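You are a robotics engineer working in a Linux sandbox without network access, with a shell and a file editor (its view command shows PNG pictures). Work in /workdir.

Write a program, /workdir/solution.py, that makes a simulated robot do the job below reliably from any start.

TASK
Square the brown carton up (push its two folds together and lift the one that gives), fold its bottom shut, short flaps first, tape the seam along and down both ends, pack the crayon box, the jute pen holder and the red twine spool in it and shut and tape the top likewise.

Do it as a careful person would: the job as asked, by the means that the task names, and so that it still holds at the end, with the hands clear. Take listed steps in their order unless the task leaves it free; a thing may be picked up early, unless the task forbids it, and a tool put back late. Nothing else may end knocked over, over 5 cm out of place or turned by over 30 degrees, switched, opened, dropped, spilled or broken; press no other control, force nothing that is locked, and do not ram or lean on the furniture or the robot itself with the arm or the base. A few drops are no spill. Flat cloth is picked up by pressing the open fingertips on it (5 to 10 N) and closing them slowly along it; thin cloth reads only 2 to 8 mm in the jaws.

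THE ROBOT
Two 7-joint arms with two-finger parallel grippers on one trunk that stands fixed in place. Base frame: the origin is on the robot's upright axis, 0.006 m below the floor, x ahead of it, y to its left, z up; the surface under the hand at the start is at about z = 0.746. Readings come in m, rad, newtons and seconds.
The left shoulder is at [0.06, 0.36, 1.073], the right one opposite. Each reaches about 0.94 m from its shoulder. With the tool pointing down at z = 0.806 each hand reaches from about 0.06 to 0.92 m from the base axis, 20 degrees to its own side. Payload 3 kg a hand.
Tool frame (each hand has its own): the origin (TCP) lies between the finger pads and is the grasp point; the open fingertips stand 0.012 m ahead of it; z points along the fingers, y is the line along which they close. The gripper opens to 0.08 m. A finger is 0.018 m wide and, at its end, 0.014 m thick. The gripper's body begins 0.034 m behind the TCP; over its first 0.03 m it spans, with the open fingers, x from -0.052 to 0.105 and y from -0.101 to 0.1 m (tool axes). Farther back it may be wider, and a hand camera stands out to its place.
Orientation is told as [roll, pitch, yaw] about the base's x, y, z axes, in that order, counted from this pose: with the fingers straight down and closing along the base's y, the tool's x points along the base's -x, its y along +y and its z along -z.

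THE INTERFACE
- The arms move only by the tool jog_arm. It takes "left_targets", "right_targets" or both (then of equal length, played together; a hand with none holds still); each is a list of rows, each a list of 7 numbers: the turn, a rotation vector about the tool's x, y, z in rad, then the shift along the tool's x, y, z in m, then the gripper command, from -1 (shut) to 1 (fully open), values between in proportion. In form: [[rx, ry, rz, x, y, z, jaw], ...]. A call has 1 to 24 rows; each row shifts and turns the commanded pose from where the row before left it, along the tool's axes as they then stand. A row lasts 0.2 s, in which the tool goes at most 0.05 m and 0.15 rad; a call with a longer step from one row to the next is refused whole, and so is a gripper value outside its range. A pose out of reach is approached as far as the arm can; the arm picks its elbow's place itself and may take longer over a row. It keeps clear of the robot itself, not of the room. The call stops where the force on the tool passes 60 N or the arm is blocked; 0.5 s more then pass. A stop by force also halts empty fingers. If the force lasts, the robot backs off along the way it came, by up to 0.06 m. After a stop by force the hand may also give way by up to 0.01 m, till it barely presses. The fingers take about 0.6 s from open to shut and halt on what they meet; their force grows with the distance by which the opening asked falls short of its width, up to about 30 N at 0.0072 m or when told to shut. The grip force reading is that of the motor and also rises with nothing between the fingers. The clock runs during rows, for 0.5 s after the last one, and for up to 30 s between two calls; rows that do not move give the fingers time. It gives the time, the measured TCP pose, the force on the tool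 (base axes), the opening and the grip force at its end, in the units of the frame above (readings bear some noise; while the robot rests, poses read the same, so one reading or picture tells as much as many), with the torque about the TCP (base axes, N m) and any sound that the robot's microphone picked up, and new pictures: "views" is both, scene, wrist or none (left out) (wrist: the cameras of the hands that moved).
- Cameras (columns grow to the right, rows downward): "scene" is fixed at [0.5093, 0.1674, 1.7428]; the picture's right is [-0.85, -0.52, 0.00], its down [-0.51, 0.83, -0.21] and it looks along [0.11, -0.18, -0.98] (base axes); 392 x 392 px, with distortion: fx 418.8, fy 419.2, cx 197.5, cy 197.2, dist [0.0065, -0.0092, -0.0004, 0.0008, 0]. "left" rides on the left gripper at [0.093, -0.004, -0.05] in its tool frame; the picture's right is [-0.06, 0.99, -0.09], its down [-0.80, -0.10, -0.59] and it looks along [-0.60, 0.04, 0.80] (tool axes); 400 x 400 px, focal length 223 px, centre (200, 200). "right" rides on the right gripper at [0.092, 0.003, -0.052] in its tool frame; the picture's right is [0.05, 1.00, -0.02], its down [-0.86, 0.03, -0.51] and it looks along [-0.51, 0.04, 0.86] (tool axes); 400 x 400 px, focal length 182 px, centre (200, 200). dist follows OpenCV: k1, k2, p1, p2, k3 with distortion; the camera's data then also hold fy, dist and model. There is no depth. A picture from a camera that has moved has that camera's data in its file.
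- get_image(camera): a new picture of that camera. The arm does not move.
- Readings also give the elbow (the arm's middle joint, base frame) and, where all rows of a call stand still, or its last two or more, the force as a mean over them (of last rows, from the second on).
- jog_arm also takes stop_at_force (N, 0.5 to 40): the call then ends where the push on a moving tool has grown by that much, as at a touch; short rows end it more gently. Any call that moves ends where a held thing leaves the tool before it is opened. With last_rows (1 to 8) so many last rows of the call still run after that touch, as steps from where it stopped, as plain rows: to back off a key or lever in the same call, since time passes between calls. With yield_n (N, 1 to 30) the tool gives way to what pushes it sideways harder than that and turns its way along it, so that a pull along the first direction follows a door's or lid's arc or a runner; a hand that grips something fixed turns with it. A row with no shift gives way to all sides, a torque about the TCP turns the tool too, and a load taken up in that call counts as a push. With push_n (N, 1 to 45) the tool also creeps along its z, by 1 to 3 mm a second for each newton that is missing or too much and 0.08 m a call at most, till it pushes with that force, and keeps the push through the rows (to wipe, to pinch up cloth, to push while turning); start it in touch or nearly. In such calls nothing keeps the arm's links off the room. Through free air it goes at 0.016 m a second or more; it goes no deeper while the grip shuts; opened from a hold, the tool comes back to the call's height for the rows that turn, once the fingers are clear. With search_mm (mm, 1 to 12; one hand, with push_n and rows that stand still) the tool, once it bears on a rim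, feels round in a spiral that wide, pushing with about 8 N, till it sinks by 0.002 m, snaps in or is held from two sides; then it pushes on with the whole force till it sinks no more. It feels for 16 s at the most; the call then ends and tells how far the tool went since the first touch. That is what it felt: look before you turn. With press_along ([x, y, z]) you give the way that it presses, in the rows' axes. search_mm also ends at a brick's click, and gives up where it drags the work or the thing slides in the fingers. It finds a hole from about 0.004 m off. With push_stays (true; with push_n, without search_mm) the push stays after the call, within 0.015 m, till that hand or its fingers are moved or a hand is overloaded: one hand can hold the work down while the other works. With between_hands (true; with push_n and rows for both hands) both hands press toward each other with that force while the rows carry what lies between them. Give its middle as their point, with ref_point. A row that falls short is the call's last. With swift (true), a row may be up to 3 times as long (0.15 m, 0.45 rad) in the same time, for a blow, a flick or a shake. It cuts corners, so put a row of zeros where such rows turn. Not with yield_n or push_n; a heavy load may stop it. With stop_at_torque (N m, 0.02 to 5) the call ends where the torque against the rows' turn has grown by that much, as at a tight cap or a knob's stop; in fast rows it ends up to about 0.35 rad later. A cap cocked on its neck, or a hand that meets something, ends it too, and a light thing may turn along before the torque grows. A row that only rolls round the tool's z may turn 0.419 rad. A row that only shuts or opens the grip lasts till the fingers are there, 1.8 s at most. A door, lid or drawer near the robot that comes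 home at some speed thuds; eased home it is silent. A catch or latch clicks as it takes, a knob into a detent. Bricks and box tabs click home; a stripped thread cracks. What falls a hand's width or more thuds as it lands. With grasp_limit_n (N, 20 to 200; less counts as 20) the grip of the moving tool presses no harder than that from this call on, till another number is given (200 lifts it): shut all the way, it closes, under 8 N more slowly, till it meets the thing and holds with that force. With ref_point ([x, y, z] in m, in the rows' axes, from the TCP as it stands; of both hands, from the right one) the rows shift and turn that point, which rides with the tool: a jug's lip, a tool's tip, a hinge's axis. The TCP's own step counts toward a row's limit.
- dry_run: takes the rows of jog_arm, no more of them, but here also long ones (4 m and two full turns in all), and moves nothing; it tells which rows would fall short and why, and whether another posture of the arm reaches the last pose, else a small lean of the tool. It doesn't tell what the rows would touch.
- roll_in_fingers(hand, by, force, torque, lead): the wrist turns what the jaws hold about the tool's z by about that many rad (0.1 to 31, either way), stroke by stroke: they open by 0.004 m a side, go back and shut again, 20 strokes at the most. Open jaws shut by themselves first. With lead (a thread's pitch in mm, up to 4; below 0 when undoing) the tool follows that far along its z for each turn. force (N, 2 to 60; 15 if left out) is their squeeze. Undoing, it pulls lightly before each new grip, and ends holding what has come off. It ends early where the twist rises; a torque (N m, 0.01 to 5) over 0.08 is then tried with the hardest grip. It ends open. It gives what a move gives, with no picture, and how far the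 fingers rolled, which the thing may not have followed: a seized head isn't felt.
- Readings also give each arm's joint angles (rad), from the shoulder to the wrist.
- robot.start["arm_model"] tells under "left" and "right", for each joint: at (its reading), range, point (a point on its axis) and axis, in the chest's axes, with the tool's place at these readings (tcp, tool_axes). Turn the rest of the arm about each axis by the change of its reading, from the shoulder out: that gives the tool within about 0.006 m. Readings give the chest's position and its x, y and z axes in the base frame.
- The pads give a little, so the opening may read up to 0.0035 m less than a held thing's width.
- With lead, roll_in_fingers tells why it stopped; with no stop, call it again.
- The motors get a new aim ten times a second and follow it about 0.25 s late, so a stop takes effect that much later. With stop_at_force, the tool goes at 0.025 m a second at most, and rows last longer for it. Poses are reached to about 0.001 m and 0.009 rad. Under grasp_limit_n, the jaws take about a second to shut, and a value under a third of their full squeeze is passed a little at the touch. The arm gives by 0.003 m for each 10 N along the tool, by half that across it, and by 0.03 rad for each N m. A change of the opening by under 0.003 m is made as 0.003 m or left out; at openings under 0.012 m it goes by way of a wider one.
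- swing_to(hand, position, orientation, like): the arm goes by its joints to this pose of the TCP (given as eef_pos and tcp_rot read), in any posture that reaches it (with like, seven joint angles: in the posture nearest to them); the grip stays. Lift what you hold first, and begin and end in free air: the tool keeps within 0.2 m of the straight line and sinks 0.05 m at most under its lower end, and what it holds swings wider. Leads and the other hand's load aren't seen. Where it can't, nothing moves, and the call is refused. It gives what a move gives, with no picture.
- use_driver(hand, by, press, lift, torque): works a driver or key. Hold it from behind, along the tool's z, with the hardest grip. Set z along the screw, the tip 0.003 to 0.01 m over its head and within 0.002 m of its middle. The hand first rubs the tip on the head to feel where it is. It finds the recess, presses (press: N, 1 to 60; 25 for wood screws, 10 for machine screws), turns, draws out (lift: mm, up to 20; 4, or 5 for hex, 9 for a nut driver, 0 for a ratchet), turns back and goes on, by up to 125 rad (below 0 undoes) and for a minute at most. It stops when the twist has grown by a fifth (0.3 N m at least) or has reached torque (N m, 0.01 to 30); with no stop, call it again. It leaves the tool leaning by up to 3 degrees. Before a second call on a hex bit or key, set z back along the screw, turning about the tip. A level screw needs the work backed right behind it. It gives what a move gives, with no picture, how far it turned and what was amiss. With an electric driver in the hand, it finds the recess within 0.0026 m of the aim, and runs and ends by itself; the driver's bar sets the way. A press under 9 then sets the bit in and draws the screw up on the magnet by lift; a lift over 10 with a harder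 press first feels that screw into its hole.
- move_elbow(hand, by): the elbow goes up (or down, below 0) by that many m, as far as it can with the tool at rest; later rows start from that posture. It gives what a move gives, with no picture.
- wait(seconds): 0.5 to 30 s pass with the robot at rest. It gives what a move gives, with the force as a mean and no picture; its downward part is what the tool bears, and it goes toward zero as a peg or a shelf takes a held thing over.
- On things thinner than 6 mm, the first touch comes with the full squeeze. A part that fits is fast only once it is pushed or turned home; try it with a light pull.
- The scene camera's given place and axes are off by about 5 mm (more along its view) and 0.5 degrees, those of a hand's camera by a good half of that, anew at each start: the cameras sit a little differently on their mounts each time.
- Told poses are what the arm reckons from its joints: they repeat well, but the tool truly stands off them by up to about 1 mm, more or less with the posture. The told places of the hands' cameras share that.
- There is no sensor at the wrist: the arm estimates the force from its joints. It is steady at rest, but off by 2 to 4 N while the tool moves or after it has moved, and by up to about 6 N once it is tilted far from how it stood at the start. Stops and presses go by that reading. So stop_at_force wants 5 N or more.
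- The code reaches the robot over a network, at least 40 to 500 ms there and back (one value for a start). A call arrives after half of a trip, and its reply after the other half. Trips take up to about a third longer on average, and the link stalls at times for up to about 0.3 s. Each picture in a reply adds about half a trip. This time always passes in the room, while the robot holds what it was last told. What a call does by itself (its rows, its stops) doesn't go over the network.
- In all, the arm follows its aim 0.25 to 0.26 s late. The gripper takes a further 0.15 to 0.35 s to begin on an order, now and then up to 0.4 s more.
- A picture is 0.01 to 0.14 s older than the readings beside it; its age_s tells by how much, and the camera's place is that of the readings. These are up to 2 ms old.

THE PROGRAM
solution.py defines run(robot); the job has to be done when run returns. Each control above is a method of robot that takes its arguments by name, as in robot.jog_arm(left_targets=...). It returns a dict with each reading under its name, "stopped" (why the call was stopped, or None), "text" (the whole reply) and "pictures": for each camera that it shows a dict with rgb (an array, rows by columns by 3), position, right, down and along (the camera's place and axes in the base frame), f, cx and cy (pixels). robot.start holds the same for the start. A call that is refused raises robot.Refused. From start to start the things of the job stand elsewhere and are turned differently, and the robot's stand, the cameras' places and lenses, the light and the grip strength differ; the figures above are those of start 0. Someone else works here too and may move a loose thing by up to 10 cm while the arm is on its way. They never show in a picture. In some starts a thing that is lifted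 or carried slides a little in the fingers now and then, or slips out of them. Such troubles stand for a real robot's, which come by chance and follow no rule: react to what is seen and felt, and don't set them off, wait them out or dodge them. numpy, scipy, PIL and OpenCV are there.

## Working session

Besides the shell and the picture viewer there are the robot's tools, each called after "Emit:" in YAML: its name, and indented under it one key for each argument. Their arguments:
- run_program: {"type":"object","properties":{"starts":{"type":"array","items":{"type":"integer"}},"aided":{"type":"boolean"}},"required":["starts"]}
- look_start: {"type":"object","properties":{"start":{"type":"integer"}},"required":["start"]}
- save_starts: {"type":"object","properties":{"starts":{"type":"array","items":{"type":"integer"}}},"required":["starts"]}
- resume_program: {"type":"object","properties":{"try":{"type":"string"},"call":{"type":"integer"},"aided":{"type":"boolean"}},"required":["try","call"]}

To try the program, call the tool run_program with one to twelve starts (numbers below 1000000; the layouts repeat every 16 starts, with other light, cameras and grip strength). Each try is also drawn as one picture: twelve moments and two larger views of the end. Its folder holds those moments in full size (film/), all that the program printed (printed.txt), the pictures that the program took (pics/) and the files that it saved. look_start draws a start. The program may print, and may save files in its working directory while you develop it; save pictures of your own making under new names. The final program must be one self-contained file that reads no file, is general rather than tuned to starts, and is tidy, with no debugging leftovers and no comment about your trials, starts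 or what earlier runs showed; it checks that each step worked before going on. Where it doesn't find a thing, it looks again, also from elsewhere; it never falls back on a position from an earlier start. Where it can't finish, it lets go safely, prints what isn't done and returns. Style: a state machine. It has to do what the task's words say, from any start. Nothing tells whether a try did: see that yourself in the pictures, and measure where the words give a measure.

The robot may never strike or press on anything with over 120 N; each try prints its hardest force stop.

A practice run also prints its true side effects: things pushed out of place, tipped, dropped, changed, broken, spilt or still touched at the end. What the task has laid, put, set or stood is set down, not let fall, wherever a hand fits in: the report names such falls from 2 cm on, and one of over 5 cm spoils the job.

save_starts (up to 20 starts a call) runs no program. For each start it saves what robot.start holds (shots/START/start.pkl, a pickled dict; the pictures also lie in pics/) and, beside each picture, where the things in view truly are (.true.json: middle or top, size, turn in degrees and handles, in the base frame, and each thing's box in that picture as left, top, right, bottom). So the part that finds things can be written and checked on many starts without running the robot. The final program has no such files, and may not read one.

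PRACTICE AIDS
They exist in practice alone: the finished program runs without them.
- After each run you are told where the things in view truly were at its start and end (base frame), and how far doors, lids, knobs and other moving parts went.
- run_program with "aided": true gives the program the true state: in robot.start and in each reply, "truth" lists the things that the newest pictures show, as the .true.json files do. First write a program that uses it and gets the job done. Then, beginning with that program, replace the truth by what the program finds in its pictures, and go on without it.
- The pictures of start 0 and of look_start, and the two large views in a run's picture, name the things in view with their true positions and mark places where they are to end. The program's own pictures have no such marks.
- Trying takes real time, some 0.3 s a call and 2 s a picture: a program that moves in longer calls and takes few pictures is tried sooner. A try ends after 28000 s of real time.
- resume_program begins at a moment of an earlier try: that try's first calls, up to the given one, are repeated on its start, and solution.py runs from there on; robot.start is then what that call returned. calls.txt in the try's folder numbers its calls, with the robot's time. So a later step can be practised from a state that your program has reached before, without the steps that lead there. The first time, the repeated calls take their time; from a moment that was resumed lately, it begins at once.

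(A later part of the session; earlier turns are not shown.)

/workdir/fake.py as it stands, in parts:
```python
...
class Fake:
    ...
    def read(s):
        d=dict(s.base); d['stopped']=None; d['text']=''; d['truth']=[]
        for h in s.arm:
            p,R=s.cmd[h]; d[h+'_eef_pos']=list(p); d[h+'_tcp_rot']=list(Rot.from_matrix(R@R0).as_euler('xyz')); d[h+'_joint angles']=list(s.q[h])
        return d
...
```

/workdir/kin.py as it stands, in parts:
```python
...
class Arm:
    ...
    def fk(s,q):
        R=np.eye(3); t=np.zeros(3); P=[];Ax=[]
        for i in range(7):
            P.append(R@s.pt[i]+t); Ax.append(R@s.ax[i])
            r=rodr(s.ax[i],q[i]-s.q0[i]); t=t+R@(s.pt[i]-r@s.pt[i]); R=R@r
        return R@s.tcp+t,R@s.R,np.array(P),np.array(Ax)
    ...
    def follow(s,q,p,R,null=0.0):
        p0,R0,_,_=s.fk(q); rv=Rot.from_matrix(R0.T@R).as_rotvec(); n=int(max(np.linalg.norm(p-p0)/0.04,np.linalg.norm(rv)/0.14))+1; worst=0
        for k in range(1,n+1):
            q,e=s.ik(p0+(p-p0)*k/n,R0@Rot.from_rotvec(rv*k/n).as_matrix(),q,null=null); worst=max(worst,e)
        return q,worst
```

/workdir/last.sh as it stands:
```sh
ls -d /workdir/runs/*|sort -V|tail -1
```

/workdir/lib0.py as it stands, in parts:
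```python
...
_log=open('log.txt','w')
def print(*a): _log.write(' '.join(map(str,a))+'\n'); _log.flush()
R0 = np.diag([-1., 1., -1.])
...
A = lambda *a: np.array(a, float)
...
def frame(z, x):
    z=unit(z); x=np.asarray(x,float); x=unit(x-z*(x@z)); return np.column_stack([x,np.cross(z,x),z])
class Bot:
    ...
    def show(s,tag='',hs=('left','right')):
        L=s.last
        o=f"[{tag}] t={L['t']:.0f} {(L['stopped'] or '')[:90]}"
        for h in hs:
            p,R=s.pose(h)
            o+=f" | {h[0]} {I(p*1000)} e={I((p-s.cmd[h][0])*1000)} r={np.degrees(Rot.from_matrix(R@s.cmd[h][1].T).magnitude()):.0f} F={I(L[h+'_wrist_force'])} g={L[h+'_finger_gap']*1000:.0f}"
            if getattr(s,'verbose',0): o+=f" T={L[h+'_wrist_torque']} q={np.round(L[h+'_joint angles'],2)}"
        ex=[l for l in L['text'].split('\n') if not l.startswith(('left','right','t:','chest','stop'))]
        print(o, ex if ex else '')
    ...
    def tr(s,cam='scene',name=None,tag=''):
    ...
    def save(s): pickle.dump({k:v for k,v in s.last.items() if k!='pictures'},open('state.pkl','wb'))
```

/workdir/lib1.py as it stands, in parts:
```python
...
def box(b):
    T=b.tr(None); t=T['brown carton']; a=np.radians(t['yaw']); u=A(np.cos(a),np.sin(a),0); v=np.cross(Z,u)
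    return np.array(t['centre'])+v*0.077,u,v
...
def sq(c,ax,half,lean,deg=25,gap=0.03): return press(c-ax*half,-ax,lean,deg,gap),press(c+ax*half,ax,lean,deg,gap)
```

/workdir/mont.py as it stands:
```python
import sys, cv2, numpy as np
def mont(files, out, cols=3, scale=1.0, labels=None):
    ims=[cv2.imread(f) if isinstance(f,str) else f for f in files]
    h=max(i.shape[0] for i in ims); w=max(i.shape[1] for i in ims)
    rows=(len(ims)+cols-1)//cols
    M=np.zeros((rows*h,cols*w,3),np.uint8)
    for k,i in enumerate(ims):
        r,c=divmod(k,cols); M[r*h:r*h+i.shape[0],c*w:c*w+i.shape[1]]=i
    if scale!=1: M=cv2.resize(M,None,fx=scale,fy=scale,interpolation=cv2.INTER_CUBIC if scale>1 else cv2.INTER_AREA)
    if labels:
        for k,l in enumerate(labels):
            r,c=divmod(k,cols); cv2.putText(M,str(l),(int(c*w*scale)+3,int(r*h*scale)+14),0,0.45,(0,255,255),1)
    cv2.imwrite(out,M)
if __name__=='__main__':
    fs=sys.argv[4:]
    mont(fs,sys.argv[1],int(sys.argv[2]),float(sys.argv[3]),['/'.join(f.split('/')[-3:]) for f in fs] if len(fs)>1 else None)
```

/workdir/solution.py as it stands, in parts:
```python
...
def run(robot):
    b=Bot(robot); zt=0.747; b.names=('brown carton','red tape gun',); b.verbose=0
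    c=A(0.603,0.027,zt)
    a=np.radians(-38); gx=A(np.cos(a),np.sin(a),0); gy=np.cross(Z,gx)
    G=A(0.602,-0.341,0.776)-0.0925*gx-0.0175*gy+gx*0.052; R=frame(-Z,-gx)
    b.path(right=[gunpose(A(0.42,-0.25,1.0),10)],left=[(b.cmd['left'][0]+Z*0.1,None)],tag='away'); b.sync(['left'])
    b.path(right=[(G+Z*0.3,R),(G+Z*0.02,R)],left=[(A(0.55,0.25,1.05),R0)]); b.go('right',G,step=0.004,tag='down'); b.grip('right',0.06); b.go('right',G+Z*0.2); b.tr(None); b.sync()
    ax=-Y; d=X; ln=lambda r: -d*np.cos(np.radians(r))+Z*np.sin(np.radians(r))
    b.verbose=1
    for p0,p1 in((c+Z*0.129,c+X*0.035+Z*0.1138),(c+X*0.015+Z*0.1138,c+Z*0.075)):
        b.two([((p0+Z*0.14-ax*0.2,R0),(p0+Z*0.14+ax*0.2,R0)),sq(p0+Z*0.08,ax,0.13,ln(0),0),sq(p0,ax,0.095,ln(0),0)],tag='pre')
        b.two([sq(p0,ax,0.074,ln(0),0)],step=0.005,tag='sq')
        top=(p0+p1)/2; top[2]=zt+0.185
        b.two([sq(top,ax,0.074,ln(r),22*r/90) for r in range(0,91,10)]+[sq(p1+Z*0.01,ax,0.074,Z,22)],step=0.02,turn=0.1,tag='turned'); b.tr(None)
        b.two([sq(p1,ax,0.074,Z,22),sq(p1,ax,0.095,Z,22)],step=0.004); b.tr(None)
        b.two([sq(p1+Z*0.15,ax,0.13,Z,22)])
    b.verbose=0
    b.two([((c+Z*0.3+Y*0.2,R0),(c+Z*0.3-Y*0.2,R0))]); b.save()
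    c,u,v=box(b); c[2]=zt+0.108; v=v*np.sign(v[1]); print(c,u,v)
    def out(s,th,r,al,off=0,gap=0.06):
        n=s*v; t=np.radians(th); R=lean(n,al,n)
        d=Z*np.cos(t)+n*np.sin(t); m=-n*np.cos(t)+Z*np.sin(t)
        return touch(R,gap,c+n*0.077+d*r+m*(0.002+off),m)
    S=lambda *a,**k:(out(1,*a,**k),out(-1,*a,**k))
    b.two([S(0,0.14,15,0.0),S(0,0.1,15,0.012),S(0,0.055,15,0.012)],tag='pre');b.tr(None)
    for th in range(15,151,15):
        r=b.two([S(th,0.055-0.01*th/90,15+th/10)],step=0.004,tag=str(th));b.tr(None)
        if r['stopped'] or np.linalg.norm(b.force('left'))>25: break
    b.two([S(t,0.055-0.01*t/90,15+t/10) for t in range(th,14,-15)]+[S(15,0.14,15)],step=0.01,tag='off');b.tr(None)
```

Emit:
resume_program:
  try: "035_start1"
  call: 83
  aided: true

```text
start 1: the program ran to its end; ended at 271 s after 26 calls; force stops 0; side effects: none; picture: runs/036_start1/film.png
truly, at the start (base frame, m): brown carton middle [0.614, 0.016, 0.749], turned -86.0 degrees; crayon box middle [0.757, 0.284, 0.76], turned -97.0 degrees; brown carton inside top [0.567, 0.013, 0.825], turned -86.0 degrees; jute pen holder middle [0.503, 0.285, 0.783], turned 88.0 degrees; red twine spool middle [0.667, 0.366, 0.768], turned -141.0 degrees; brown carton back bottom flap middle [0.534, -0.14, 0.758], turned to 0.0 degrees (shut 90.0, open 0.0); brown carton front bottom flap middle [0.523, 0.01, 0.749], turned to 0.0 degrees (shut 90.0, open 0.0); brown carton left bottom flap middle [0.524, 0.045, 0.755], turned to 0.0 degrees (shut 90.0, open 0.0); brown carton right bottom flap middle [0.54, -0.174, 0.751], turned to -0.0 degrees (shut 90.0, open 0.0); brown carton back wall middle [0.625, -0.133, 0.758], turned to 178.0 degrees (shut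 90.0, open 0.0); brown carton left wall middle [0.611, 0.051, 0.755], turned to 2.0 degrees (shut 90.0, open 0.0); brown carton right wall middle [0.627, -0.168, 0.751], turned to 2.0 degrees (shut 90.0, open 0.0); brown carton back top flap middle [0.716, -0.127, 0.758], turned to 0.0 degrees (shut 90.0, open 0.0); brown carton front top flap middle [0.705, 0.023, 0.749], turned to 0.0 degrees (shut 90.0, open 0.0); brown carton left top flap middle [0.699, 0.058, 0.755], turned to 0.0 degrees (shut 90.0, open 0.0); brown carton right top flap middle [0.714, -0.162, 0.751], turned to -0.0 degrees (shut 90.0, open 0.0)
truly, at the end (base frame, m): brown carton middle [0.717, -0.002, 0.802], turned -178.0 degrees; crayon box middle [0.757, 0.284, 0.76], turned -97.0 degrees; jute pen holder middle [0.503, 0.285, 0.783], turned 88.0 degrees; red twine spool middle [0.667, 0.366, 0.768], turned -141.0 degrees; brown carton front top flap middle [0.716, 0.005, 0.893], turned to 11.1 degrees (shut 90.0, open 0.0); brown carton left top flap middle [0.824, 0.079, 0.889], turned to 0.1 degrees (shut 90.0, open 0.0); brown carton right top flap middle [0.601, 0.07, 0.889], turned to -0.3 degrees (shut 90.0, open 0.0); brown carton back top flap middle [0.709, 0.151, 0.893], turned to 1.0 degrees (shut 90.0, open 0.0); brown carton right wall middle [0.601, 0.07, 0.802], turned to 89.3 degrees (shut 90.0, open 0.0); brown carton front bottom flap middle [0.715, 0.036, 0.749], turned to 90.2 degrees (shut 90.0, open 0.0); brown carton back wall middle [0.709, 0.151, 0.802], turned to 90.7 degrees (shut 90.0, open 0.0); carton leaflet middle [0.929, -0.022, 0.88], turned -90.0 degrees; red tape gun middle [0.601, -0.341, 0.776], turned -38.0 degrees; brown carton back bottom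 flap middle [0.71, 0.113, 0.749], turned to 90.2 degrees (shut 90.0, open 0.0)
truly, parts that move: brown carton back bottom flap turns from 90 (shut) to 0 (open) degrees: 0 at the start, 0 to 90.3 on the way, 90.2 at the end; brown carton front bottom flap turns from 90 (shut) to 0 (open) degrees: 0 at the start, 0 to 90.3 on the way, 90.2 at the end; brown carton left bottom flap turns from 90 (shut) to 0 (open) degrees: 0 at the start, 0 to 90 on the way, 89.9 at the end; brown carton right bottom flap turns from 90 (shut) to 0 (open) degrees: -0 at the start, -0 to 90 on the way, 89.9 at the end; brown carton back wall turns from 90 (shut) to 0 (open) degrees: 178 at the start, 90.7 to 178 on the way, 90.7 at the end; brown carton left wall turns from 90 (shut) to 0 (open) degrees: 2 at the start, 2 to 89.3 on the way, 89.3 at the end; brown carton right wall turns from 90 (shut) to 0 (open) degrees: 2 at the start, 2 to 89.3 on the way, 89.3 at the end; brown carton back top flap turns from 90 (shut) to 0 (open) degrees: 0 at the start, 0 to 1 on the way, 1 at the end
```

```bash
cd /workdir && D=$(./last.sh); cat $D/log.txt | sed 's/T=[^|]*//g; s/BB=90 //; s/FB=90 //; s/[LR]B=90 //g'| cut -c1-200
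```

```text
[away] t=200  | l 664,27,1029 e=1,2,-13 r=1 F=1,0,1 g=80 | r 423,-251,1187 e=-1,-1,-1 r=0 F=1,0,-7 g=22 
[down] t=207  | r 560,-329,778 e=1,0,2 r=0 F=1,0,5 g=22 
 T  F
[pre] t=216  | l 602,133,876 e=-1,-1,0 r=0 F=0,1,2 g=30 | r 602,-79,877 e=-1,1,1 r=0 F=1,0,-2 g=30 
[sq] t=218  | l 604,118,876 e=1,5,0 r=0 F=1,10,4 g=29 | r 603,-64,877 e=0,-5,1 r=0 F=-2,-12,0 g=30 
[turned] t=225  | l 639,120,876 e=1,4,1 r=0 F=0,10,2 g=30 | r 638,-66,877 e=0,-5,2 r=1 F=0,-8,-1 g=30 
 T  F
 T  F
[pre] t=236  | l 618,134,861 e=0,0,0 r=0 F=1,0,1 g=30 | r 618,-80,862 e=0,1,1 r=0 F=0,-2,-2 g=30 
[sq] t=238  | l 618,114,862 e=0,1,1 r=0 F=0,4,2 g=30 | r 617,-59,862 e=-1,0,1 r=0 F=0,-4,-1 g=30 
[turned] t=245  | l 604,120,836 e=1,4,0 r=1 F=1,7,2 g=30 | r 603,-66,837 e=0,-4,1 r=0 F=0,-8,-1 g=30 
 T  F
 T  F
 T  F
[ 0.717 -0.127  0.855] [-1.  0.  0.] [ 0.  1. -0.]
[pre] t=256  | l 717,-68,922 e=0,1,1 r=0 F=1,0,0 g=60 | r 716,-185,922 e=-1,-1,1 r=0 F=0,-1,0 g=60 
 T  F
[15] t=258  | l 718,-43,922 e=1,0,2 r=0 F=0,-1,2 g=60 | r 716,-211,922 e=0,0,1 r=0 F=-1,1,-1 g=60 
 T  F
[30] t=260  | l 718,-29,917 e=1,1,1 r=0 F=1,0,1 g=60 | r 716,-225,917 e=-1,-1,0 r=0 F=-2,2,-1 g=60 
 T  F
[45] t=261  | l 718,-19,916 e=1,-1,7 r=1 F=-1,-2,12 g=60 | r 716,-236,910 e=-1,0,1 r=0 F=-1,1,0 g=60 
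 T  F
[60] t=264  | l 719,-8,912 e=2,1,14 r=2 F=-5,2,22 g=59 | r 716,-246,899 e=0,-1,1 r=0 F=-1,0,-1 g=60 
 T  F
[75] t=266  | l 720,-2,909 e=3,1,23 r=4 F=-9,4,38 g=59 | r 717,-252,886 e=0,-1,1 r=0 F=0,0,0 g=60 
 T  F
[off] t=271  | l 718,-20,1005 e=1,1,0 r=0 F=1,0,0 g=60 | r 717,-234,1005 e=0,-1,0 r=0 F=0,0,-3 g=60 
 T  F
```

```bash
cd /workdir && D=$(./last.sh); grep '^ T' $D/log.txt | sed 's/.*carton/carton/' | head -8; python3 mont.py v/a.png 4 0.6 $D/film/*scene*; ls $D/film | head -30
```

```text
carton:602,-50,876 yaw 0.0 tilt 90 pe gun:601,-341,776 yaw -38.0 tilt 0
carton:714,-50,870 yaw 179.0 tilt 89 pe gun:601,-341,776 yaw -38.0 tilt 0
carton:769,-48,848 yaw 179.0 tilt 90 pe gun:601,-341,776 yaw -38.0 tilt 0
carton:717,-50,802 yaw 180.0 tilt 90 pe gun:601,-341,776 yaw -38.0 tilt 0
carton:717,-50,802 yaw 180.0 tilt 90 pe gun:601,-341,776 yaw -38.0 tilt 0
carton:717,-50,802 yaw 180.0 tilt 90 pe gun:601,-341,776 yaw -38.0 tilt 0
carton:717,-50,802 yaw 180.0 tilt 90 pe gun:601,-341,776 yaw -38.0 tilt 0
carton:717,-33,802 yaw -180.0 tilt 90 pe gun:601,-341,776 yaw -38.0 tilt 0
00_167s.png
01_176s.png
02_185s.png
03_185s.png
04_196s.png
05_207s.png
06_218s.png
07_234s.png
08_247s.png
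09_247s.png
10_261s.png
11_271s.png[ WARN:0@0.008] global loadsave.cpp:275 findDecoder imread_('/workdir/runs/036_start1/film/*scene*'): can't open/read file: check file path/integrity
Traceback (most recent call last):
  File "/workdir/mont.py", line 16, in <module>
    mont(fs,sys.argv[1],int(sys.argv[2]),float(sys.argv[3]),['/'.join(f.split('/')[-3:]) for f in fs] if len(fs)>1 else None)
    ~~~~^^^^^^^^^^^^^^^^^^^^^^^^^^^^^^^^^^^^^^^^^^^^^^^^^^^^^^^^^^^^^^^^^^^^^^^^^^^^^^^^^^^^^^^^^^^^^^^^^^^^^^^^^^^^^^^^^^^^^
  File "/workdir/mont.py", line 4, in mont
    h=max(i.shape[0] for i in ims); w=max(i.shape[1] for i in ims)
  File "/workdir/mont.py", line 4, in <genexpr>
    h=max(i.shape[0] for i in ims); w=max(i.shape[1] for i in ims)
          ^^^^^^^
AttributeError: 'NoneType' object has no attribute 'shape'
```

View /workdir/runs/036_start1/film.png

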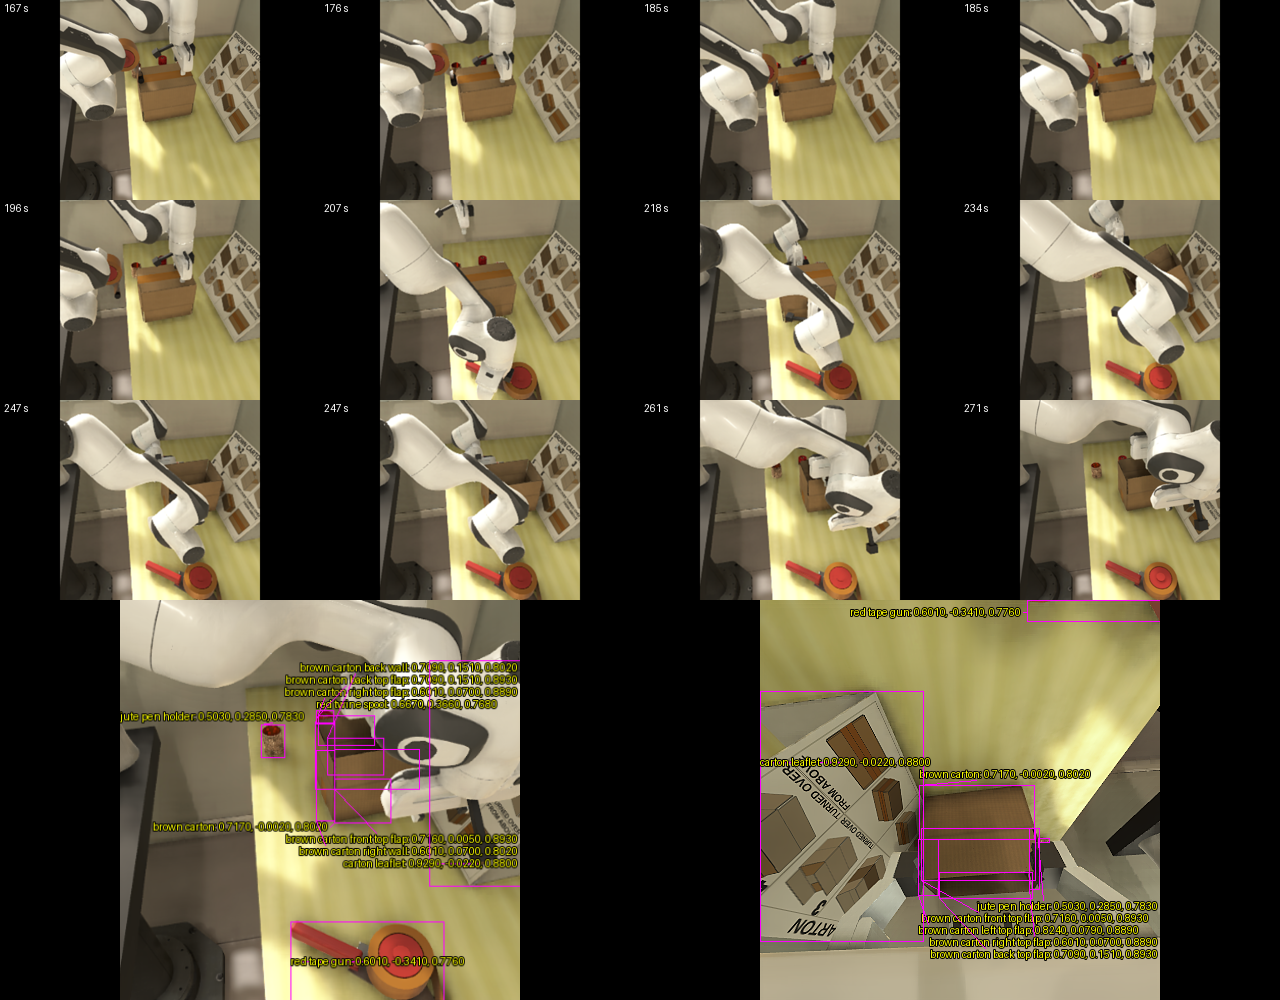

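```bash
cd /workdir && cp e1.py e_flip0.py && sed -n 84,96p runs/036_start1/calls.txt
cat > e1.py <<'E'
def run(robot):
    b=Bot(robot); zt=0.747; b.names=('brown carton','front bottom flap'); b.verbose=0
    c=A(0.603,0.027,zt); b.show()
    ax=-Y; d=X; ln=lambda r: -d*np.cos(np.radians(r))+Z*np.sin(np.radians(r))
    for p0,p1 in((c+Z*0.129,c+X*0.035+Z*0.1138),):
        b.two([sq(p0,ax,0.074,ln(0),0)],step=0.005,tag='sq'); b.tr(None)
        top=(p0+p1)/2; top[2]=zt+0.185
        for r in range(0,91,15):
            b.two([sq(top,ax,0.074,ln(r),22*r/90)],step=0.02,turn=0.1,tag=f'r{r}'); b.tr(None)
E
cat lib0.py lib1.py e1.py > solution.py
```

```text
84 200.3 s jog_arm
85 205.0 s jog_arm
86 206.8 s jog_arm
87 209.5 s jog_arm
88 211.7 s jog_arm
89 216.4 s jog_arm
90 218.2 s jog_arm
91 223.7 s jog_arm
92 224.6 s jog_arm
93 227.1 s jog_arm
94 228.6 s jog_arm
95 234.1 s jog_arm
96 235.8 s jog_arm
```

Emit:
resume_program:
  try: "036_start1"
  call: 89
  aided: true

```text
start 1: the program ran to its end; ended at 228 s after 8 calls; force stops 0; side effects: carton is still touched; carton back is still touched; carton back top is still touched; carton front top is still touched; picture: runs/037_start1/film.png
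truly, at the start (base frame, m): brown carton middle [0.614, 0.016, 0.749], turned -86.0 degrees; crayon box middle [0.757, 0.284, 0.76], turned -97.0 degrees; brown carton inside top [0.567, 0.013, 0.825], turned -86.0 degrees; jute pen holder middle [0.503, 0.285, 0.783], turned 88.0 degrees; red twine spool middle [0.667, 0.366, 0.768], turned -141.0 degrees; brown carton back bottom flap middle [0.534, -0.14, 0.758], turned to 0.0 degrees (shut 90.0, open 0.0); brown carton front bottom flap middle [0.523, 0.01, 0.749], turned to 0.0 degrees (shut 90.0, open 0.0); brown carton left bottom flap middle [0.524, 0.045, 0.755], turned to 0.0 degrees (shut 90.0, open 0.0); brown carton right bottom flap middle [0.54, -0.174, 0.751], turned to -0.0 degrees (shut 90.0, open 0.0); brown carton back wall middle [0.625, -0.133, 0.758], turned to 178.0 degrees (shut 90.0, open 0.0); brown carton left wall middle [0.611, 0.051, 0.755], turned to 2.0 degrees (shut 90.0, open 0.0); brown carton right wall middle [0.627, -0.168, 0.751], turned to 2.0 degrees (shut 90.0, open 0.0); brown carton back top flap middle [0.716, -0.127, 0.758], turned to 0.0 degrees (shut 90.0, open 0.0); brown carton front top flap middle [0.705, 0.023, 0.749], turned to 0.0 degrees (shut 90.0, open 0.0); brown carton left top flap middle [0.699, 0.058, 0.755], turned to 0.0 degrees (shut 90.0, open 0.0); brown carton right top flap middle [0.714, -0.162, 0.751], turned to -0.0 degrees (shut 90.0, open 0.0)
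truly, at the end (base frame, m): brown carton middle [0.653, -0.049, 0.864], turned 167.0 degrees; crayon box middle [0.757, 0.284, 0.76], turned -97.0 degrees; jute pen holder middle [0.503, 0.285, 0.783], turned 88.0 degrees; brown carton front top flap middle [0.562, -0.048, 0.87], turned to 1.1 degrees (shut 90.0, open 0.0); brown carton back top flap middle [0.562, 0.104, 0.87], turned to 0.9 degrees (shut 90.0, open 0.0); brown carton left wall middle [0.661, 0.026, 0.975], turned to 89.2 degrees (shut 90.0, open 0.0); brown carton left top flap middle [0.573, 0.026, 0.981], turned to 0.1 degrees (shut 90.0, open 0.0); brown carton back bottom flap middle [0.706, 0.067, 0.86], turned to 90.3 degrees (shut 90.0, open 0.0); brown carton left bottom flap middle [0.707, 0.027, 0.934], turned to 90.0 degrees (shut 90.0, open 0.0); brown carton front bottom flap middle [0.706, -0.01, 0.861], turned to 90.3 degrees (shut 90.0, open 0.0); brown carton right top flap middle [0.558, 0.029, 0.759], turned to 0.9 degrees (shut 90.0, open 0.0); carton leaflet middle [0.928, -0.021, 0.88], turned -90.0 degrees; red tape gun middle [0.601, -0.341, 0.776], turned -38.0 degrees
truly, parts that move: brown carton back bottom flap turns from 90 (shut) to 0 (open) degrees: 0 at the start, 0 to 90.3 on the way, 90.3 at the end; brown carton front bottom flap turns from 90 (shut) to 0 (open) degrees: 0 at the start, 0 to 90.3 on the way, 90.3 at the end; brown carton left bottom flap turns from 90 (shut) to 0 (open) degrees: 0 at the start, 0 to 90 on the way, 90 at the end; brown carton right bottom flap turns from 90 (shut) to 0 (open) degrees: -0 at the start, -0 to 90 on the way, 90 at the end; brown carton back wall turns from 90 (shut) to 0 (open) degrees: 178 at the start, 178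 to 178 on the way, 178 at the end; brown carton left wall turns from 90 (shut) to 0 (open) degrees: 2 at the start, 2 to 89.3 on the way, 89.2 at the end; brown carton right wall turns from 90 (shut) to 0 (open) degrees: 2 at the start, 2 to 89.3 on the way, 89.2 at the end; brown carton back top flap turns from 90 (shut) to 0 (open) degrees: 0 at the start, 0 to 0.9 on the way, 0.9 at the end
```

```bash
cd /workdir && D=$(./last.sh); cat $D/log.txt | sed 's/[BFLR]B=90 //g'| cut -c1-200
```

```text
[] t=216  | l 602,133,876 e=0,0,0 r=0 F=0,1,2 g=30 | r 602,-79,877 e=0,0,0 r=0 F=1,0,-2 g=30 
[sq] t=218  | l 604,118,876 e=1,5,0 r=0 F=1,10,4 g=30 | r 604,-64,876 e=1,-5,0 r=0 F=-3,-11,0 g=30 
 T  FT=1 LW=89 RW=89 carton:603,-50,876 yaw 0.0 tilt 90 m flap:603,-12,929 yaw None tilt None
[r0] t=219  | l 622,117,931 e=1,4,-1 r=1 F=2,8,1 g=30 | r 622,-64,931 e=1,-5,-1 r=0 F=-1,-10,-4 g=30 
 T  FT=1 LW=89 RW=89 carton:621,-50,931 yaw 0.0 tilt 90 m flap:621,-12,984 yaw None tilt None
[r15] t=221  | l 622,118,931 e=2,5,-1 r=0 F=1,8,0 g=30 | r 621,-64,932 e=1,-5,-1 r=0 F=0,-10,-4 g=30 
 T  FT=1 LW=89 RW=89 carton:621,-50,931 yaw 0.0 tilt 90 m flap:634,-12,982 yaw None tilt None
[r30] t=222  | l 621,119,932 e=2,5,-1 r=0 F=2,9,-1 g=30 | r 620,-65,932 e=1,-5,0 r=0 F=0,-11,-2 g=30 
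 T  FT=1 LW=89 RW=89 carton:621,-50,931 yaw 0.0 tilt 90 m flap:648,-12,977 yaw None tilt None
[r45] t=224  | l 620,120,933 e=1,5,-1 r=1 F=1,10,1 g=30 | r 620,-65,933 e=1,-4,-1 r=0 F=2,-9,-3 g=30 
 T  FT=1 LW=89 RW=89 carton:622,-50,931 yaw 1.0 tilt 89 m flap:659,-11,969 yaw None tilt None
[r60] t=225  | l 620,119,934 e=1,4,-1 r=1 F=0,9,1 g=30 | r 620,-66,934 e=1,-5,-1 r=0 F=0,-10,-3 g=30 
 T  FT=1 LW=89 RW=89 carton:622,-50,930 yaw 2.0 tilt 89 m flap:668,-12,957 yaw None tilt None
[r75] t=226  | l 621,120,936 e=1,5,0 r=1 F=1,7,2 g=30 | r 620,-65,936 e=1,-4,0 r=0 F=0,-9,-2 g=30 
 T  FT=1 RT=1 LW=89 RW=89 carton:664,-48,867 yaw 176.0 tilt 89 m flap:716,-10,859 yaw None tilt None
[r90] t=228  | l 622,120,937 e=2,5,0 r=0 F=1,8,1 g=30 | r 621,-66,937 e=1,-5,0 r=0 F=-2,-7,-5 g=30 
 T  FT=1 RT=1 LW=89 RW=89 carton:653,-49,864 yaw 167.0 tilt 89 m flap:706,-10,861 yaw None tilt None
```

```bash
cd /workdir
sed -i 's/22\*r\/90/0/' e1.py; cat lib0.py lib1.py e1.py > solution.py
```

```text
(no output)
```

Emit:
resume_program:
  try: "036_start1"
  call: 89
  aided: true

```text
start 1: the program ran to its end; ended at 228 s after 8 calls; force stops 0; side effects: carton is still touched; carton back is still touched; picture: runs/038_start1/film.png
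truly, at the start (base frame, m): brown carton middle [0.614, 0.016, 0.749], turned -86.0 degrees; crayon box middle [0.757, 0.284, 0.76], turned -97.0 degrees; brown carton inside top [0.567, 0.013, 0.825], turned -86.0 degrees; jute pen holder middle [0.503, 0.285, 0.783], turned 88.0 degrees; red twine spool middle [0.667, 0.366, 0.768], turned -141.0 degrees; brown carton back bottom flap middle [0.534, -0.14, 0.758], turned to 0.0 degrees (shut 90.0, open 0.0); brown carton front bottom flap middle [0.523, 0.01, 0.749], turned to 0.0 degrees (shut 90.0, open 0.0); brown carton left bottom flap middle [0.524, 0.045, 0.755], turned to 0.0 degrees (shut 90.0, open 0.0); brown carton right bottom flap middle [0.54, -0.174, 0.751], turned to -0.0 degrees (shut 90.0, open 0.0); brown carton back wall middle [0.625, -0.133, 0.758], turned to 178.0 degrees (shut 90.0, open 0.0); brown carton left wall middle [0.611, 0.051, 0.755], turned to 2.0 degrees (shut 90.0, open 0.0); brown carton right wall middle [0.627, -0.168, 0.751], turned to 2.0 degrees (shut 90.0, open 0.0); brown carton back top flap middle [0.716, -0.127, 0.758], turned to 0.0 degrees (shut 90.0, open 0.0); brown carton front top flap middle [0.705, 0.023, 0.749], turned to 0.0 degrees (shut 90.0, open 0.0); brown carton left top flap middle [0.699, 0.058, 0.755], turned to 0.0 degrees (shut 90.0, open 0.0); brown carton right top flap middle [0.714, -0.162, 0.751], turned to -0.0 degrees (shut 90.0, open 0.0)
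truly, at the end (base frame, m): brown carton middle [0.621, -0.05, 0.931], turned 68.0 degrees; crayon box middle [0.757, 0.284, 0.76], turned -97.0 degrees; brown carton inside top [0.668, 0.027, 0.932], turned 68.0 degrees; jute pen holder middle [0.503, 0.285, 0.783], turned 88.0 degrees; red twine spool middle [0.667, 0.366, 0.768], turned -141.0 degrees; brown carton back wall middle [0.621, 0.104, 0.931], turned to 90.7 degrees (shut 90.0, open 0.0); brown carton back bottom flap middle [0.674, 0.065, 0.931], turned to 90.3 degrees (shut 90.0, open 0.0); brown carton front bottom flap middle [0.674, -0.012, 0.932], turned to 90.3 degrees (shut 90.0, open 0.0); brown carton front top flap middle [0.53, -0.05, 0.931], turned to 1.0 degrees (shut 90.0, open 0.0); brown carton back top flap middle [0.53, 0.103, 0.931], turned to 0.3 degrees (shut 90.0, open 0.0); brown carton left bottom flap middle [0.67, 0.026, 1.005], turned to 90.0 degrees (shut 90.0, open 0.0); brown carton left wall middle [0.621, 0.026, 1.043], turned to 89.3 degrees (shut 90.0, open 0.0); brown carton left top flap middle [0.533, 0.026, 1.042], turned to 0.0 degrees (shut 90.0, open 0.0); brown carton right top flap middle [0.534, 0.028, 0.819], turned to -0.0 degrees (shut 90.0, open 0.0); carton leaflet middle [0.928, -0.021, 0.88], turned -90.0 degrees; red tape gun middle [0.601, -0.341, 0.776], turned -38.0 degrees
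truly, parts that move: brown carton back bottom flap turns from 90 (shut) to 0 (open) degrees: 0 at the start, 0 to 90.3 on the way, 90.3 at the end; brown carton front bottom flap turns from 90 (shut) to 0 (open) degrees: 0 at the start, 0 to 90.3 on the way, 90.3 at the end; brown carton left bottom flap turns from 90 (shut) to 0 (open) degrees: 0 at the start, 0 to 90 on the way, 90 at the end; brown carton right bottom flap turns from 90 (shut) to 0 (open) degrees: -0 at the start, -0 to -0 on the way, -0 at the end; brown carton back wall turns from 90 (shut) to 0 (open) degrees: 178 at the start, 90.7 to 178 on the way, 90.7 at the end; brown carton left wall turns from 90 (shut) to 0 (open) degrees: 2 at the start, 2 to 89.3 on the way, 89.3 at the end; brown carton right wall turns from 90 (shut) to 0 (open) degrees: 2 at the start, 2 to 2 on the way, 2 at the end; brown carton back top flap turns from 90 (shut) to 0 (open) degrees: 0 at the start, 0 to 0.4 on the way, 0.3 at the end
```

```bash
cd /workdir && D=$(./last.sh); cat $D/log.txt | sed 's/[BFLR]B=90 //g; s/yaw None.*//'| cut -c1-200 | tail -8
```

```text
[r45] t=223  | l 622,118,932 e=2,5,0 r=1 F=2,10,1 g=30 | r 621,-64,932 e=1,-5,0 r=0 F=0,-9,-4 g=30 
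 T  LW=89 m flap:659,-12,969 
[r60] t=225  | l 622,118,931 e=1,5,-1 r=1 F=1,10,1 g=30 | r 622,-64,932 e=1,-5,0 r=0 F=-1,-10,-3 g=30 
 T  LW=89 m flap:667,-12,958 
[r75] t=226  | l 622,118,931 e=2,5,-1 r=0 F=2,7,1 g=30 | r 622,-64,932 e=1,-5,0 r=0 F=0,-10,-3 g=30 
 T  LW=89 m flap:673,-12,945 
[r90] t=228  | l 622,118,931 e=1,5,-1 r=1 F=0,8,0 g=30 | r 621,-64,932 e=1,-5,0 r=0 F=0,-8,-6 g=30 
 T  LW=89 m flap:674,-12,931 
```

```bash
cd /workdir
cat > t.py <<'E'
import pickle,numpy as np
from kin import Arm
exec(open('lib0.py').read().replace("def print","def _p")); exec(open('lib1.py').read())
st=pickle.load(open('shots/1/start.pkl','rb'))
for h,y in(('left',0.10),('left',-0.05),('right',-0.05),('right',0.10)):
  a=Arm(st,h)
  for x in(0.40,0.51):
    for sg in(45,60):
      q=np.array(st[h+'_joint angles']); R=frame(-Z*np.cos(np.radians(sg))+X*np.sin(np.radians(sg)),-X)
      q,w=a.follow(q,A(x,y,0.94),R,0.02); print(h,y,x,sg,round(w*1000),q.round(2),a.fk(q)[2][3].round(2))
print(a.lo,a.hi)
E
python3 t.py
```

```text
left 0.1 0.4 45 0 [-0.54 -0.69  1.4   2.93 -0.27 -0.16  1.27] [-0.06  0.19  1.33]
left 0.1 0.4 60 0 [-0.59 -1.02  1.67  2.97  0.   -0.33  1.36] [-0.12  0.14  1.23]
left 0.1 0.51 45 31 [-0.37  0.07  0.88  2.47 -1.82  0.41  2.08] [0.15 0.33 1.38]
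left 0.1 0.51 60 0 [-1.07 -1.24  1.62  2.67 -0.61 -0.55  1.82] [-0.01  0.06  1.17]
left -0.05 0.4 45 33 [-0.22  0.27  1.24  2.4  -1.54  0.86  2.08] [0.18 0.31 1.37]
left -0.05 0.4 60 0 [-0.65 -0.97  1.67  2.54 -0.59  0.06  1.89] [-0.1   0.13  1.24]
left -0.05 0.51 45 0 [ 0.3   0.29  0.52  2.19 -1.53  0.65  2.05] [0.2  0.27 1.35]
left -0.05 0.51 60 45 [-0.34  0.82  1.33  2.28 -2.14  1.35  2.08] [0.32 0.37 1.27]
right -0.05 0.4 45 44 [ 0.38 -0.11  0.41  2.65 -1.57  0.49  2.08] [ 0.08 -0.31  1.4 ]
right -0.05 0.4 60 140 [ 0.61 -0.08  0.31  2.68 -1.84  0.78  2.08] [ 0.09 -0.31  1.39]
right -0.05 0.51 45 19 [ 0.53  0.11  0.08  2.39 -1.68  0.43  2.08] [ 0.16 -0.3   1.38]
right -0.05 0.51 60 123 [ 0.17  0.13  0.53  2.44 -2.03  0.72  2.08] [ 0.16 -0.3   1.38]
right 0.1 0.4 45 15 [ 0.83  0.2   0.22  2.27 -1.34  0.72  2.08] [ 0.14 -0.24  1.37]
right 0.1 0.4 60 95 [ 0.79  0.24  0.35  2.28 -1.63  0.96  2.08] [ 0.15 -0.23  1.36]
right 0.1 0.51 45 0 [ 0.85  0.34  0.    2.07 -1.34  0.58  1.98] [ 0.18 -0.22  1.34]
right 0.1 0.51 60 71 [ 0.71  0.37  0.23  2.09 -1.74  0.83  2.08] [ 0.19 -0.22  1.34]
[-2.8623 -1.7279 -2.8623  0.1047 -2.8623 -0.576  -3.6477] [2.8623 1.7279 2.8623 3.0369 2.8623 3.1241 2.0769]
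```

```bash
cd /workdir && cat > e1.py <<'E'
def run(robot):
    b=Bot(robot); zt=0.747; b.names=('brown carton',); b.verbose=0
    c=A(0.603,0.027,zt); b.show()
    ax=-Y; d=X; ln=lambda r: -d*np.cos(np.radians(r))+Z*np.sin(np.radians(r))
    p0=c+Z*0.129
    b.two([sq(p0,ax,0.095,Z,0)])
    b.two([sq(p0,ax,0.074,Z,0)],step=0.005,tag='sq'); b.tr(None)
    for dg in (0,5,10,14,18,22,26):
        b.two([sq(p0+Z*0.015,ax,0.074,Z,dg)],step=0.02,turn=0.1,tag=f'd{dg}'); b.tr(None)
E
cat lib0.py lib1.py e1.py > solution.py
```

```text
(no output)
```

Emit:
resume_program:
  try: "036_start1"
  call: 89
  aided: true

```text
start 1: the program ran to its end; ended at 228 s after 9 calls; force stops 0; side effects: carton is still touched; carton back is still touched; picture: runs/039_start1/film.png
truly, at the start (base frame, m): brown carton middle [0.614, 0.016, 0.749], turned -86.0 degrees; crayon box middle [0.757, 0.284, 0.76], turned -97.0 degrees; brown carton inside top [0.567, 0.013, 0.825], turned -86.0 degrees; jute pen holder middle [0.503, 0.285, 0.783], turned 88.0 degrees; red twine spool middle [0.667, 0.366, 0.768], turned -141.0 degrees; brown carton back bottom flap middle [0.534, -0.14, 0.758], turned to 0.0 degrees (shut 90.0, open 0.0); brown carton front bottom flap middle [0.523, 0.01, 0.749], turned to 0.0 degrees (shut 90.0, open 0.0); brown carton left bottom flap middle [0.524, 0.045, 0.755], turned to 0.0 degrees (shut 90.0, open 0.0); brown carton right bottom flap middle [0.54, -0.174, 0.751], turned to -0.0 degrees (shut 90.0, open 0.0); brown carton back wall middle [0.625, -0.133, 0.758], turned to 178.0 degrees (shut 90.0, open 0.0); brown carton left wall middle [0.611, 0.051, 0.755], turned to 2.0 degrees (shut 90.0, open 0.0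); brown carton right wall middle [0.627, -0.168, 0.751], turned to 2.0 degrees (shut 90.0, open 0.0); brown carton back top flap middle [0.716, -0.127, 0.758], turned to 0.0 degrees (shut 90.0, open 0.0); brown carton front top flap middle [0.705, 0.023, 0.749], turned to 0.0 degrees (shut 90.0, open 0.0); brown carton left top flap middle [0.699, 0.058, 0.755], turned to 0.0 degrees (shut 90.0, open 0.0); brown carton right top flap middle [0.714, -0.162, 0.751], turned to -0.0 degrees (shut 90.0, open 0.0)
truly, at the end (base frame, m): brown carton middle [0.6, -0.05, 0.876], turned 0.0 degrees; crayon box middle [0.757, 0.284, 0.76], turned -97.0 degrees; brown carton inside top [0.6, 0.026, 0.923], turned 0.0 degrees; jute pen holder middle [0.503, 0.285, 0.783], turned 88.0 degrees; red twine spool middle [0.667, 0.366, 0.768], turned -141.0 degrees; brown carton back wall middle [0.601, 0.103, 0.876], turned to 90.7 degrees (shut 90.0, open 0.0); brown carton back bottom flap middle [0.602, 0.065, 0.929], turned to 90.3 degrees (shut 90.0, open 0.0); brown carton front bottom flap middle [0.6, -0.012, 0.929], turned to 90.3 degrees (shut 90.0, open 0.0); brown carton front top flap middle [0.6, -0.049, 0.785], turned to 1.1 degrees (shut 90.0, open 0.0); brown carton back top flap middle [0.601, 0.103, 0.785], turned to 1.3 degrees (shut 90.0, open 0.0); brown carton left bottom flap middle [0.527, 0.026, 0.925], turned to 90.0 degrees (shut 90.0, open 0.0); brown carton left wall middle [0.489, 0.026, 0.876], turned to 89.3 degrees (shut 90.0, open 0.0); brown carton left top flap middle [0.489, 0.027, 0.789], turned to 0.0 degrees (shut 90.0, open 0.0); red tape gun middle [0.601, -0.341, 0.776], turned -38.0 degrees; carton leaflet middle [0.928, -0.021, 0.88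], turned -90.0 degrees
truly, parts that move: brown carton back bottom flap turns from 90 (shut) to 0 (open) degrees: 0 at the start, 0 to 90.3 on the way, 90.3 at the end; brown carton front bottom flap turns from 90 (shut) to 0 (open) degrees: 0 at the start, 0 to 90.3 on the way, 90.3 at the end; brown carton left bottom flap turns from 90 (shut) to 0 (open) degrees: 0 at the start, 0 to 90 on the way, 90 at the end; brown carton right bottom flap turns from 90 (shut) to 0 (open) degrees: -0 at the start, -0 to -0 on the way, -0 at the end; brown carton back wall turns from 90 (shut) to 0 (open) degrees: 178 at the start, 90.7 to 178 on the way, 90.7 at the end; brown carton left wall turns from 90 (shut) to 0 (open) degrees: 2 at the start, 2 to 89.3 on the way, 89.3 at the end; brown carton right wall turns from 90 (shut) to 0 (open) degrees: 2 at the start, 2 to 2 on the way, 2 at the end; brown carton back top flap turns from 90 (shut) to 0 (open) degrees: 0 at the start, 0 to 1.3 on the way, 1.3 at the end
```

```bash
cd /workdir && D=$(./last.sh); cat $D/log.txt | sed 's/[BFLR]B=90 //g; s/yaw None.*//'| cut -c1-200 | tail -14
```

```text
[d0] t=222  | l 604,117,890 e=1,4,-1 r=0 F=2,7,0 g=30 | r 604,-64,890 e=1,-5,-1 r=0 F=-1,-8,-4 g=30 
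 T  LW=89
[d5] t=223  | l 604,118,892 e=1,5,0 r=0 F=4,7,2 g=30 | r 604,-64,891 e=1,-5,-1 r=0 F=-1,-7,-3 g=30 
 T  LW=89
[d10] t=224  | l 604,119,893 e=1,5,0 r=0 F=2,6,2 g=30 | r 604,-65,893 e=1,-5,0 r=0 F=-1,-9,-3 g=30 
 T  LW=89
[d14] t=225  | l 604,120,894 e=1,5,0 r=0 F=1,8,1 g=30 | r 604,-65,893 e=1,-4,-1 r=0 F=0,-9,-4 g=30 
 T  LW=89
[d18] t=226  | l 604,120,894 e=1,5,-1 r=0 F=1,6,0 g=30 | r 603,-66,893 e=0,-5,-1 r=0 F=0,-8,-2 g=30 
 T  BT=1 LW=89
[d22] t=227  | l 604,120,895 e=1,5,0 r=0 F=0,8,2 g=30 | r 603,-66,895 e=0,-5,-1 r=0 F=0,-8,-2 g=30 
 T  BT=1 LW=89
[d26] t=228  | l 604,120,896 e=1,5,-1 r=0 F=0,7,0 g=30 | r 604,-66,896 e=1,-5,0 r=0 F=0,-9,-4 g=30 
 T  BT=1 LW=89
```

```bash
cd /workdir
python3 - <<'E'
s=open('e_flip0.py').read()
a=s.index("    a=np.radians(-38)"); b=s.index("    ax=-Y")
s=s[:a]+s[b:]
s=s.replace('22*r/90','8*r/90').replace('Z,22)','Z,8)').replace('b.verbose=1','b.verbose=0').replace(",'red tape gun',",",")
s=s.replace("(c+X*0.015+Z*0.1138,c+Z*0.075)","(c+Z*0.145,c+X*0.031+Z*0.09)")
s=s.replace("c,u,v=box(b); c[2]=zt+0.108;","c,u,v=box(b); c=c-v*0.154; c[2]=zt+0.108;")
open('e1.py','w').write(s)
E
cat lib0.py lib1.py e1.py > solution.py
```

```text
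(no output)
```

Emit:
resume_program:
  try: "036_start1"
  call: 89
  aided: true

```text
start 1: the program crashed; ended at 259 s after 15 calls; force stops 0; side effects: none; picture: runs/040_start1/film.png
truly, at the start (base frame, m): brown carton middle [0.614, 0.016, 0.749], turned -86.0 degrees; crayon box middle [0.757, 0.284, 0.76], turned -97.0 degrees; brown carton inside top [0.567, 0.013, 0.825], turned -86.0 degrees; jute pen holder middle [0.503, 0.285, 0.783], turned 88.0 degrees; red twine spool middle [0.667, 0.366, 0.768], turned -141.0 degrees; brown carton back bottom flap middle [0.534, -0.14, 0.758], turned to 0.0 degrees (shut 90.0, open 0.0); brown carton front bottom flap middle [0.523, 0.01, 0.749], turned to 0.0 degrees (shut 90.0, open 0.0); brown carton left bottom flap middle [0.524, 0.045, 0.755], turned to 0.0 degrees (shut 90.0, open 0.0); brown carton right bottom flap middle [0.54, -0.174, 0.751], turned to -0.0 degrees (shut 90.0, open 0.0); brown carton back wall middle [0.625, -0.133, 0.758], turned to 178.0 degrees (shut 90.0, open 0.0); brown carton left wall middle [0.611, 0.051, 0.755], turned to 2.0 degrees (shut 90.0, open 0.0); brown carton right wall middle [0.627, -0.168, 0.751], turned to 2.0 degrees (shut 90.0, open 0.0); brown carton back top flap middle [0.716, -0.127, 0.758], turned to 0.0 degrees (shut 90.0, open 0.0); brown carton front top flap middle [0.705, 0.023, 0.749], turned to 0.0 degrees (shut 90.0, open 0.0); brown carton left top flap middle [0.699, 0.058, 0.755], turned to 0.0 degrees (shut 90.0, open 0.0); brown carton right top flap middle [0.714, -0.162, 0.751], turned to -0.0 degrees (shut 90.0, open 0.0)
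truly, at the end (base frame, m): brown carton middle [0.603, -0.05, 0.802], turned 180.0 degrees; crayon box middle [0.757, 0.284, 0.76], turned -97.0 degrees; jute pen holder middle [0.503, 0.285, 0.783], turned 88.0 degrees; red twine spool middle [0.667, 0.366, 0.768], turned -141.0 degrees; brown carton front top flap middle [0.603, -0.049, 0.893], turned to 0.9 degrees (shut 90.0, open 0.0); brown carton back top flap middle [0.602, 0.104, 0.893], turned to 0.4 degrees (shut 90.0, open 0.0); brown carton back wall middle [0.602, 0.104, 0.802], turned to 90.7 degrees (shut 90.0, open 0.0); brown carton right top flap middle [0.491, 0.027, 0.889], turned to 0.4 degrees (shut 90.0, open 0.0); brown carton left top flap middle [0.714, 0.027, 0.889], turned to 0.0 degrees (shut 90.0, open 0.0); red tape gun middle [0.601, -0.341, 0.776], turned -38.0 degrees; brown carton right wall middle [0.491, 0.027, 0.802], turned to 89.3 degrees (shut 90.0, open 0.0); brown carton left wall middle [0.714, 0.027, 0.802], turned to 89.3 degrees (shut 90.0, open 0.0); brown carton front bottom flap middle [0.603, -0.012, 0.749], turned to 90.3 degrees (shut 90.0, open 0.0); brown carton back bottom flap middle [0.602, 0.066, 0.749], turned to 90.3 degrees (shut 90.0, open 0.0); brown carton right bottom flap middle [0.529, 0.027, 0.753], turned to 90.0 degrees (shut 90.0, open 0.0); brown carton left bottom flap middle [0.676, 0.027, 0.753], turned to 90.0 degrees (shut 90.0, open 0.0)
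truly, parts that move: brown carton back bottom flap turns from 90 (shut) to 0 (open) degrees: 0 at the start, 0 to 90.3 on the way, 90.3 at the end; brown carton front bottom flap turns from 90 (shut) to 0 (open) degrees: 0 at the start, 0 to 90.3 on the way, 90.3 at the end; brown carton left bottom flap turns from 90 (shut) to 0 (open) degrees: 0 at the start, 0 to 90 on the way, 90 at the end; brown carton right bottom flap turns from 90 (shut) to 0 (open) degrees: -0 at the start, -0 to 90 on the way, 90 at the end; brown carton back wall turns from 90 (shut) to 0 (open) degrees: 178 at the start, 90.7 to 178 on the way, 90.7 at the end; brown carton left wall turns from 90 (shut) to 0 (open) degrees: 2 at the start, 2 to 89.3 on the way, 89.3 at the end; brown carton right wall turns from 90 (shut) to 0 (open) degrees: 2 at the start, 2 to 89.3 on the way, 89.3 at the end; brown carton back top flap turns from 90 (shut) to 0 (open) degrees: 0 at the start, 0 to 0.4 on the way, 0.4 at the end
Traceback (most recent call last):
  File "solution.py", line 161, in run
    c,u,v=box(b); c=c-v*0.154; c[2]=zt+0.108; v=v*np.sign(v[1]); print(c,u,v)
          ~~~^^^
  File "solution.py", line 110, in box
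    T=b.tr(None); t=T['brown carton']; a=np.radians(t['yaw']); u=A(np.cos(a),np.sin(a),0); v=np.cross(Z,u)
                    ~^^^^^^^^^^^^^^^^
KeyError: 'brown carton'
```

```bash
cd /workdir && D=$(./last.sh); cat $D/log.txt | sed 's/[BFLR]B=90 //g; s/[LR]W=89 //g'| cut -c1-200
```

```text
[pre] t=223  | l 603,134,876 e=0,0,0 r=0 F=1,1,2 g=30 | r 603,-80,875 e=0,0,-1 r=0 F=0,-1,-2 g=30 
[sq] t=225  | l 604,118,877 e=1,5,1 r=0 F=-1,11,3 g=30 | r 603,-64,876 e=0,-5,0 r=0 F=-2,-14,-3 g=30 
[turned] t=232  | l 639,119,872 e=1,4,0 r=0 F=1,8,0 g=30 | r 638,-65,872 e=0,-5,0 r=0 F=0,-8,-4 g=30 
 T  LW=89
 T  LW=89
[pre] t=243  | l 602,134,892 e=0,0,0 r=0 F=1,1,2 g=30 | r 602,-80,892 e=-1,0,0 r=0 F=-1,-1,-2 g=30 
[sq] t=245  | l 604,118,892 e=1,5,0 r=1 F=0,10,3 g=29 | r 603,-64,892 e=0,-5,-1 r=0 F=0,-10,-2 g=30 
[turned] t=252  | l 634,118,849 e=0,4,0 r=0 F=1,7,3 g=30 | r 634,-65,848 e=0,-5,0 r=0 F=0,-8,-4 g=30 
 T  LW=89
 T  LW=89
 T  LW=89
```

```bash
cd /workdir && cp e1.py e_flip.py
python3 - <<'E'
s=open('e_flip.py').read()
a=s.index("    ax=-Y"); b=s.index("    def out")
s=s[:a]+"    c[2]=zt+0.108; v=Y; b.names=('back wall',)\n"+s[b:]+"    b.save()\n"
open('e1.py','w').write(s)
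E
cat lib0.py lib1.py e1.py > solution.py
```

```text
(no output)
```

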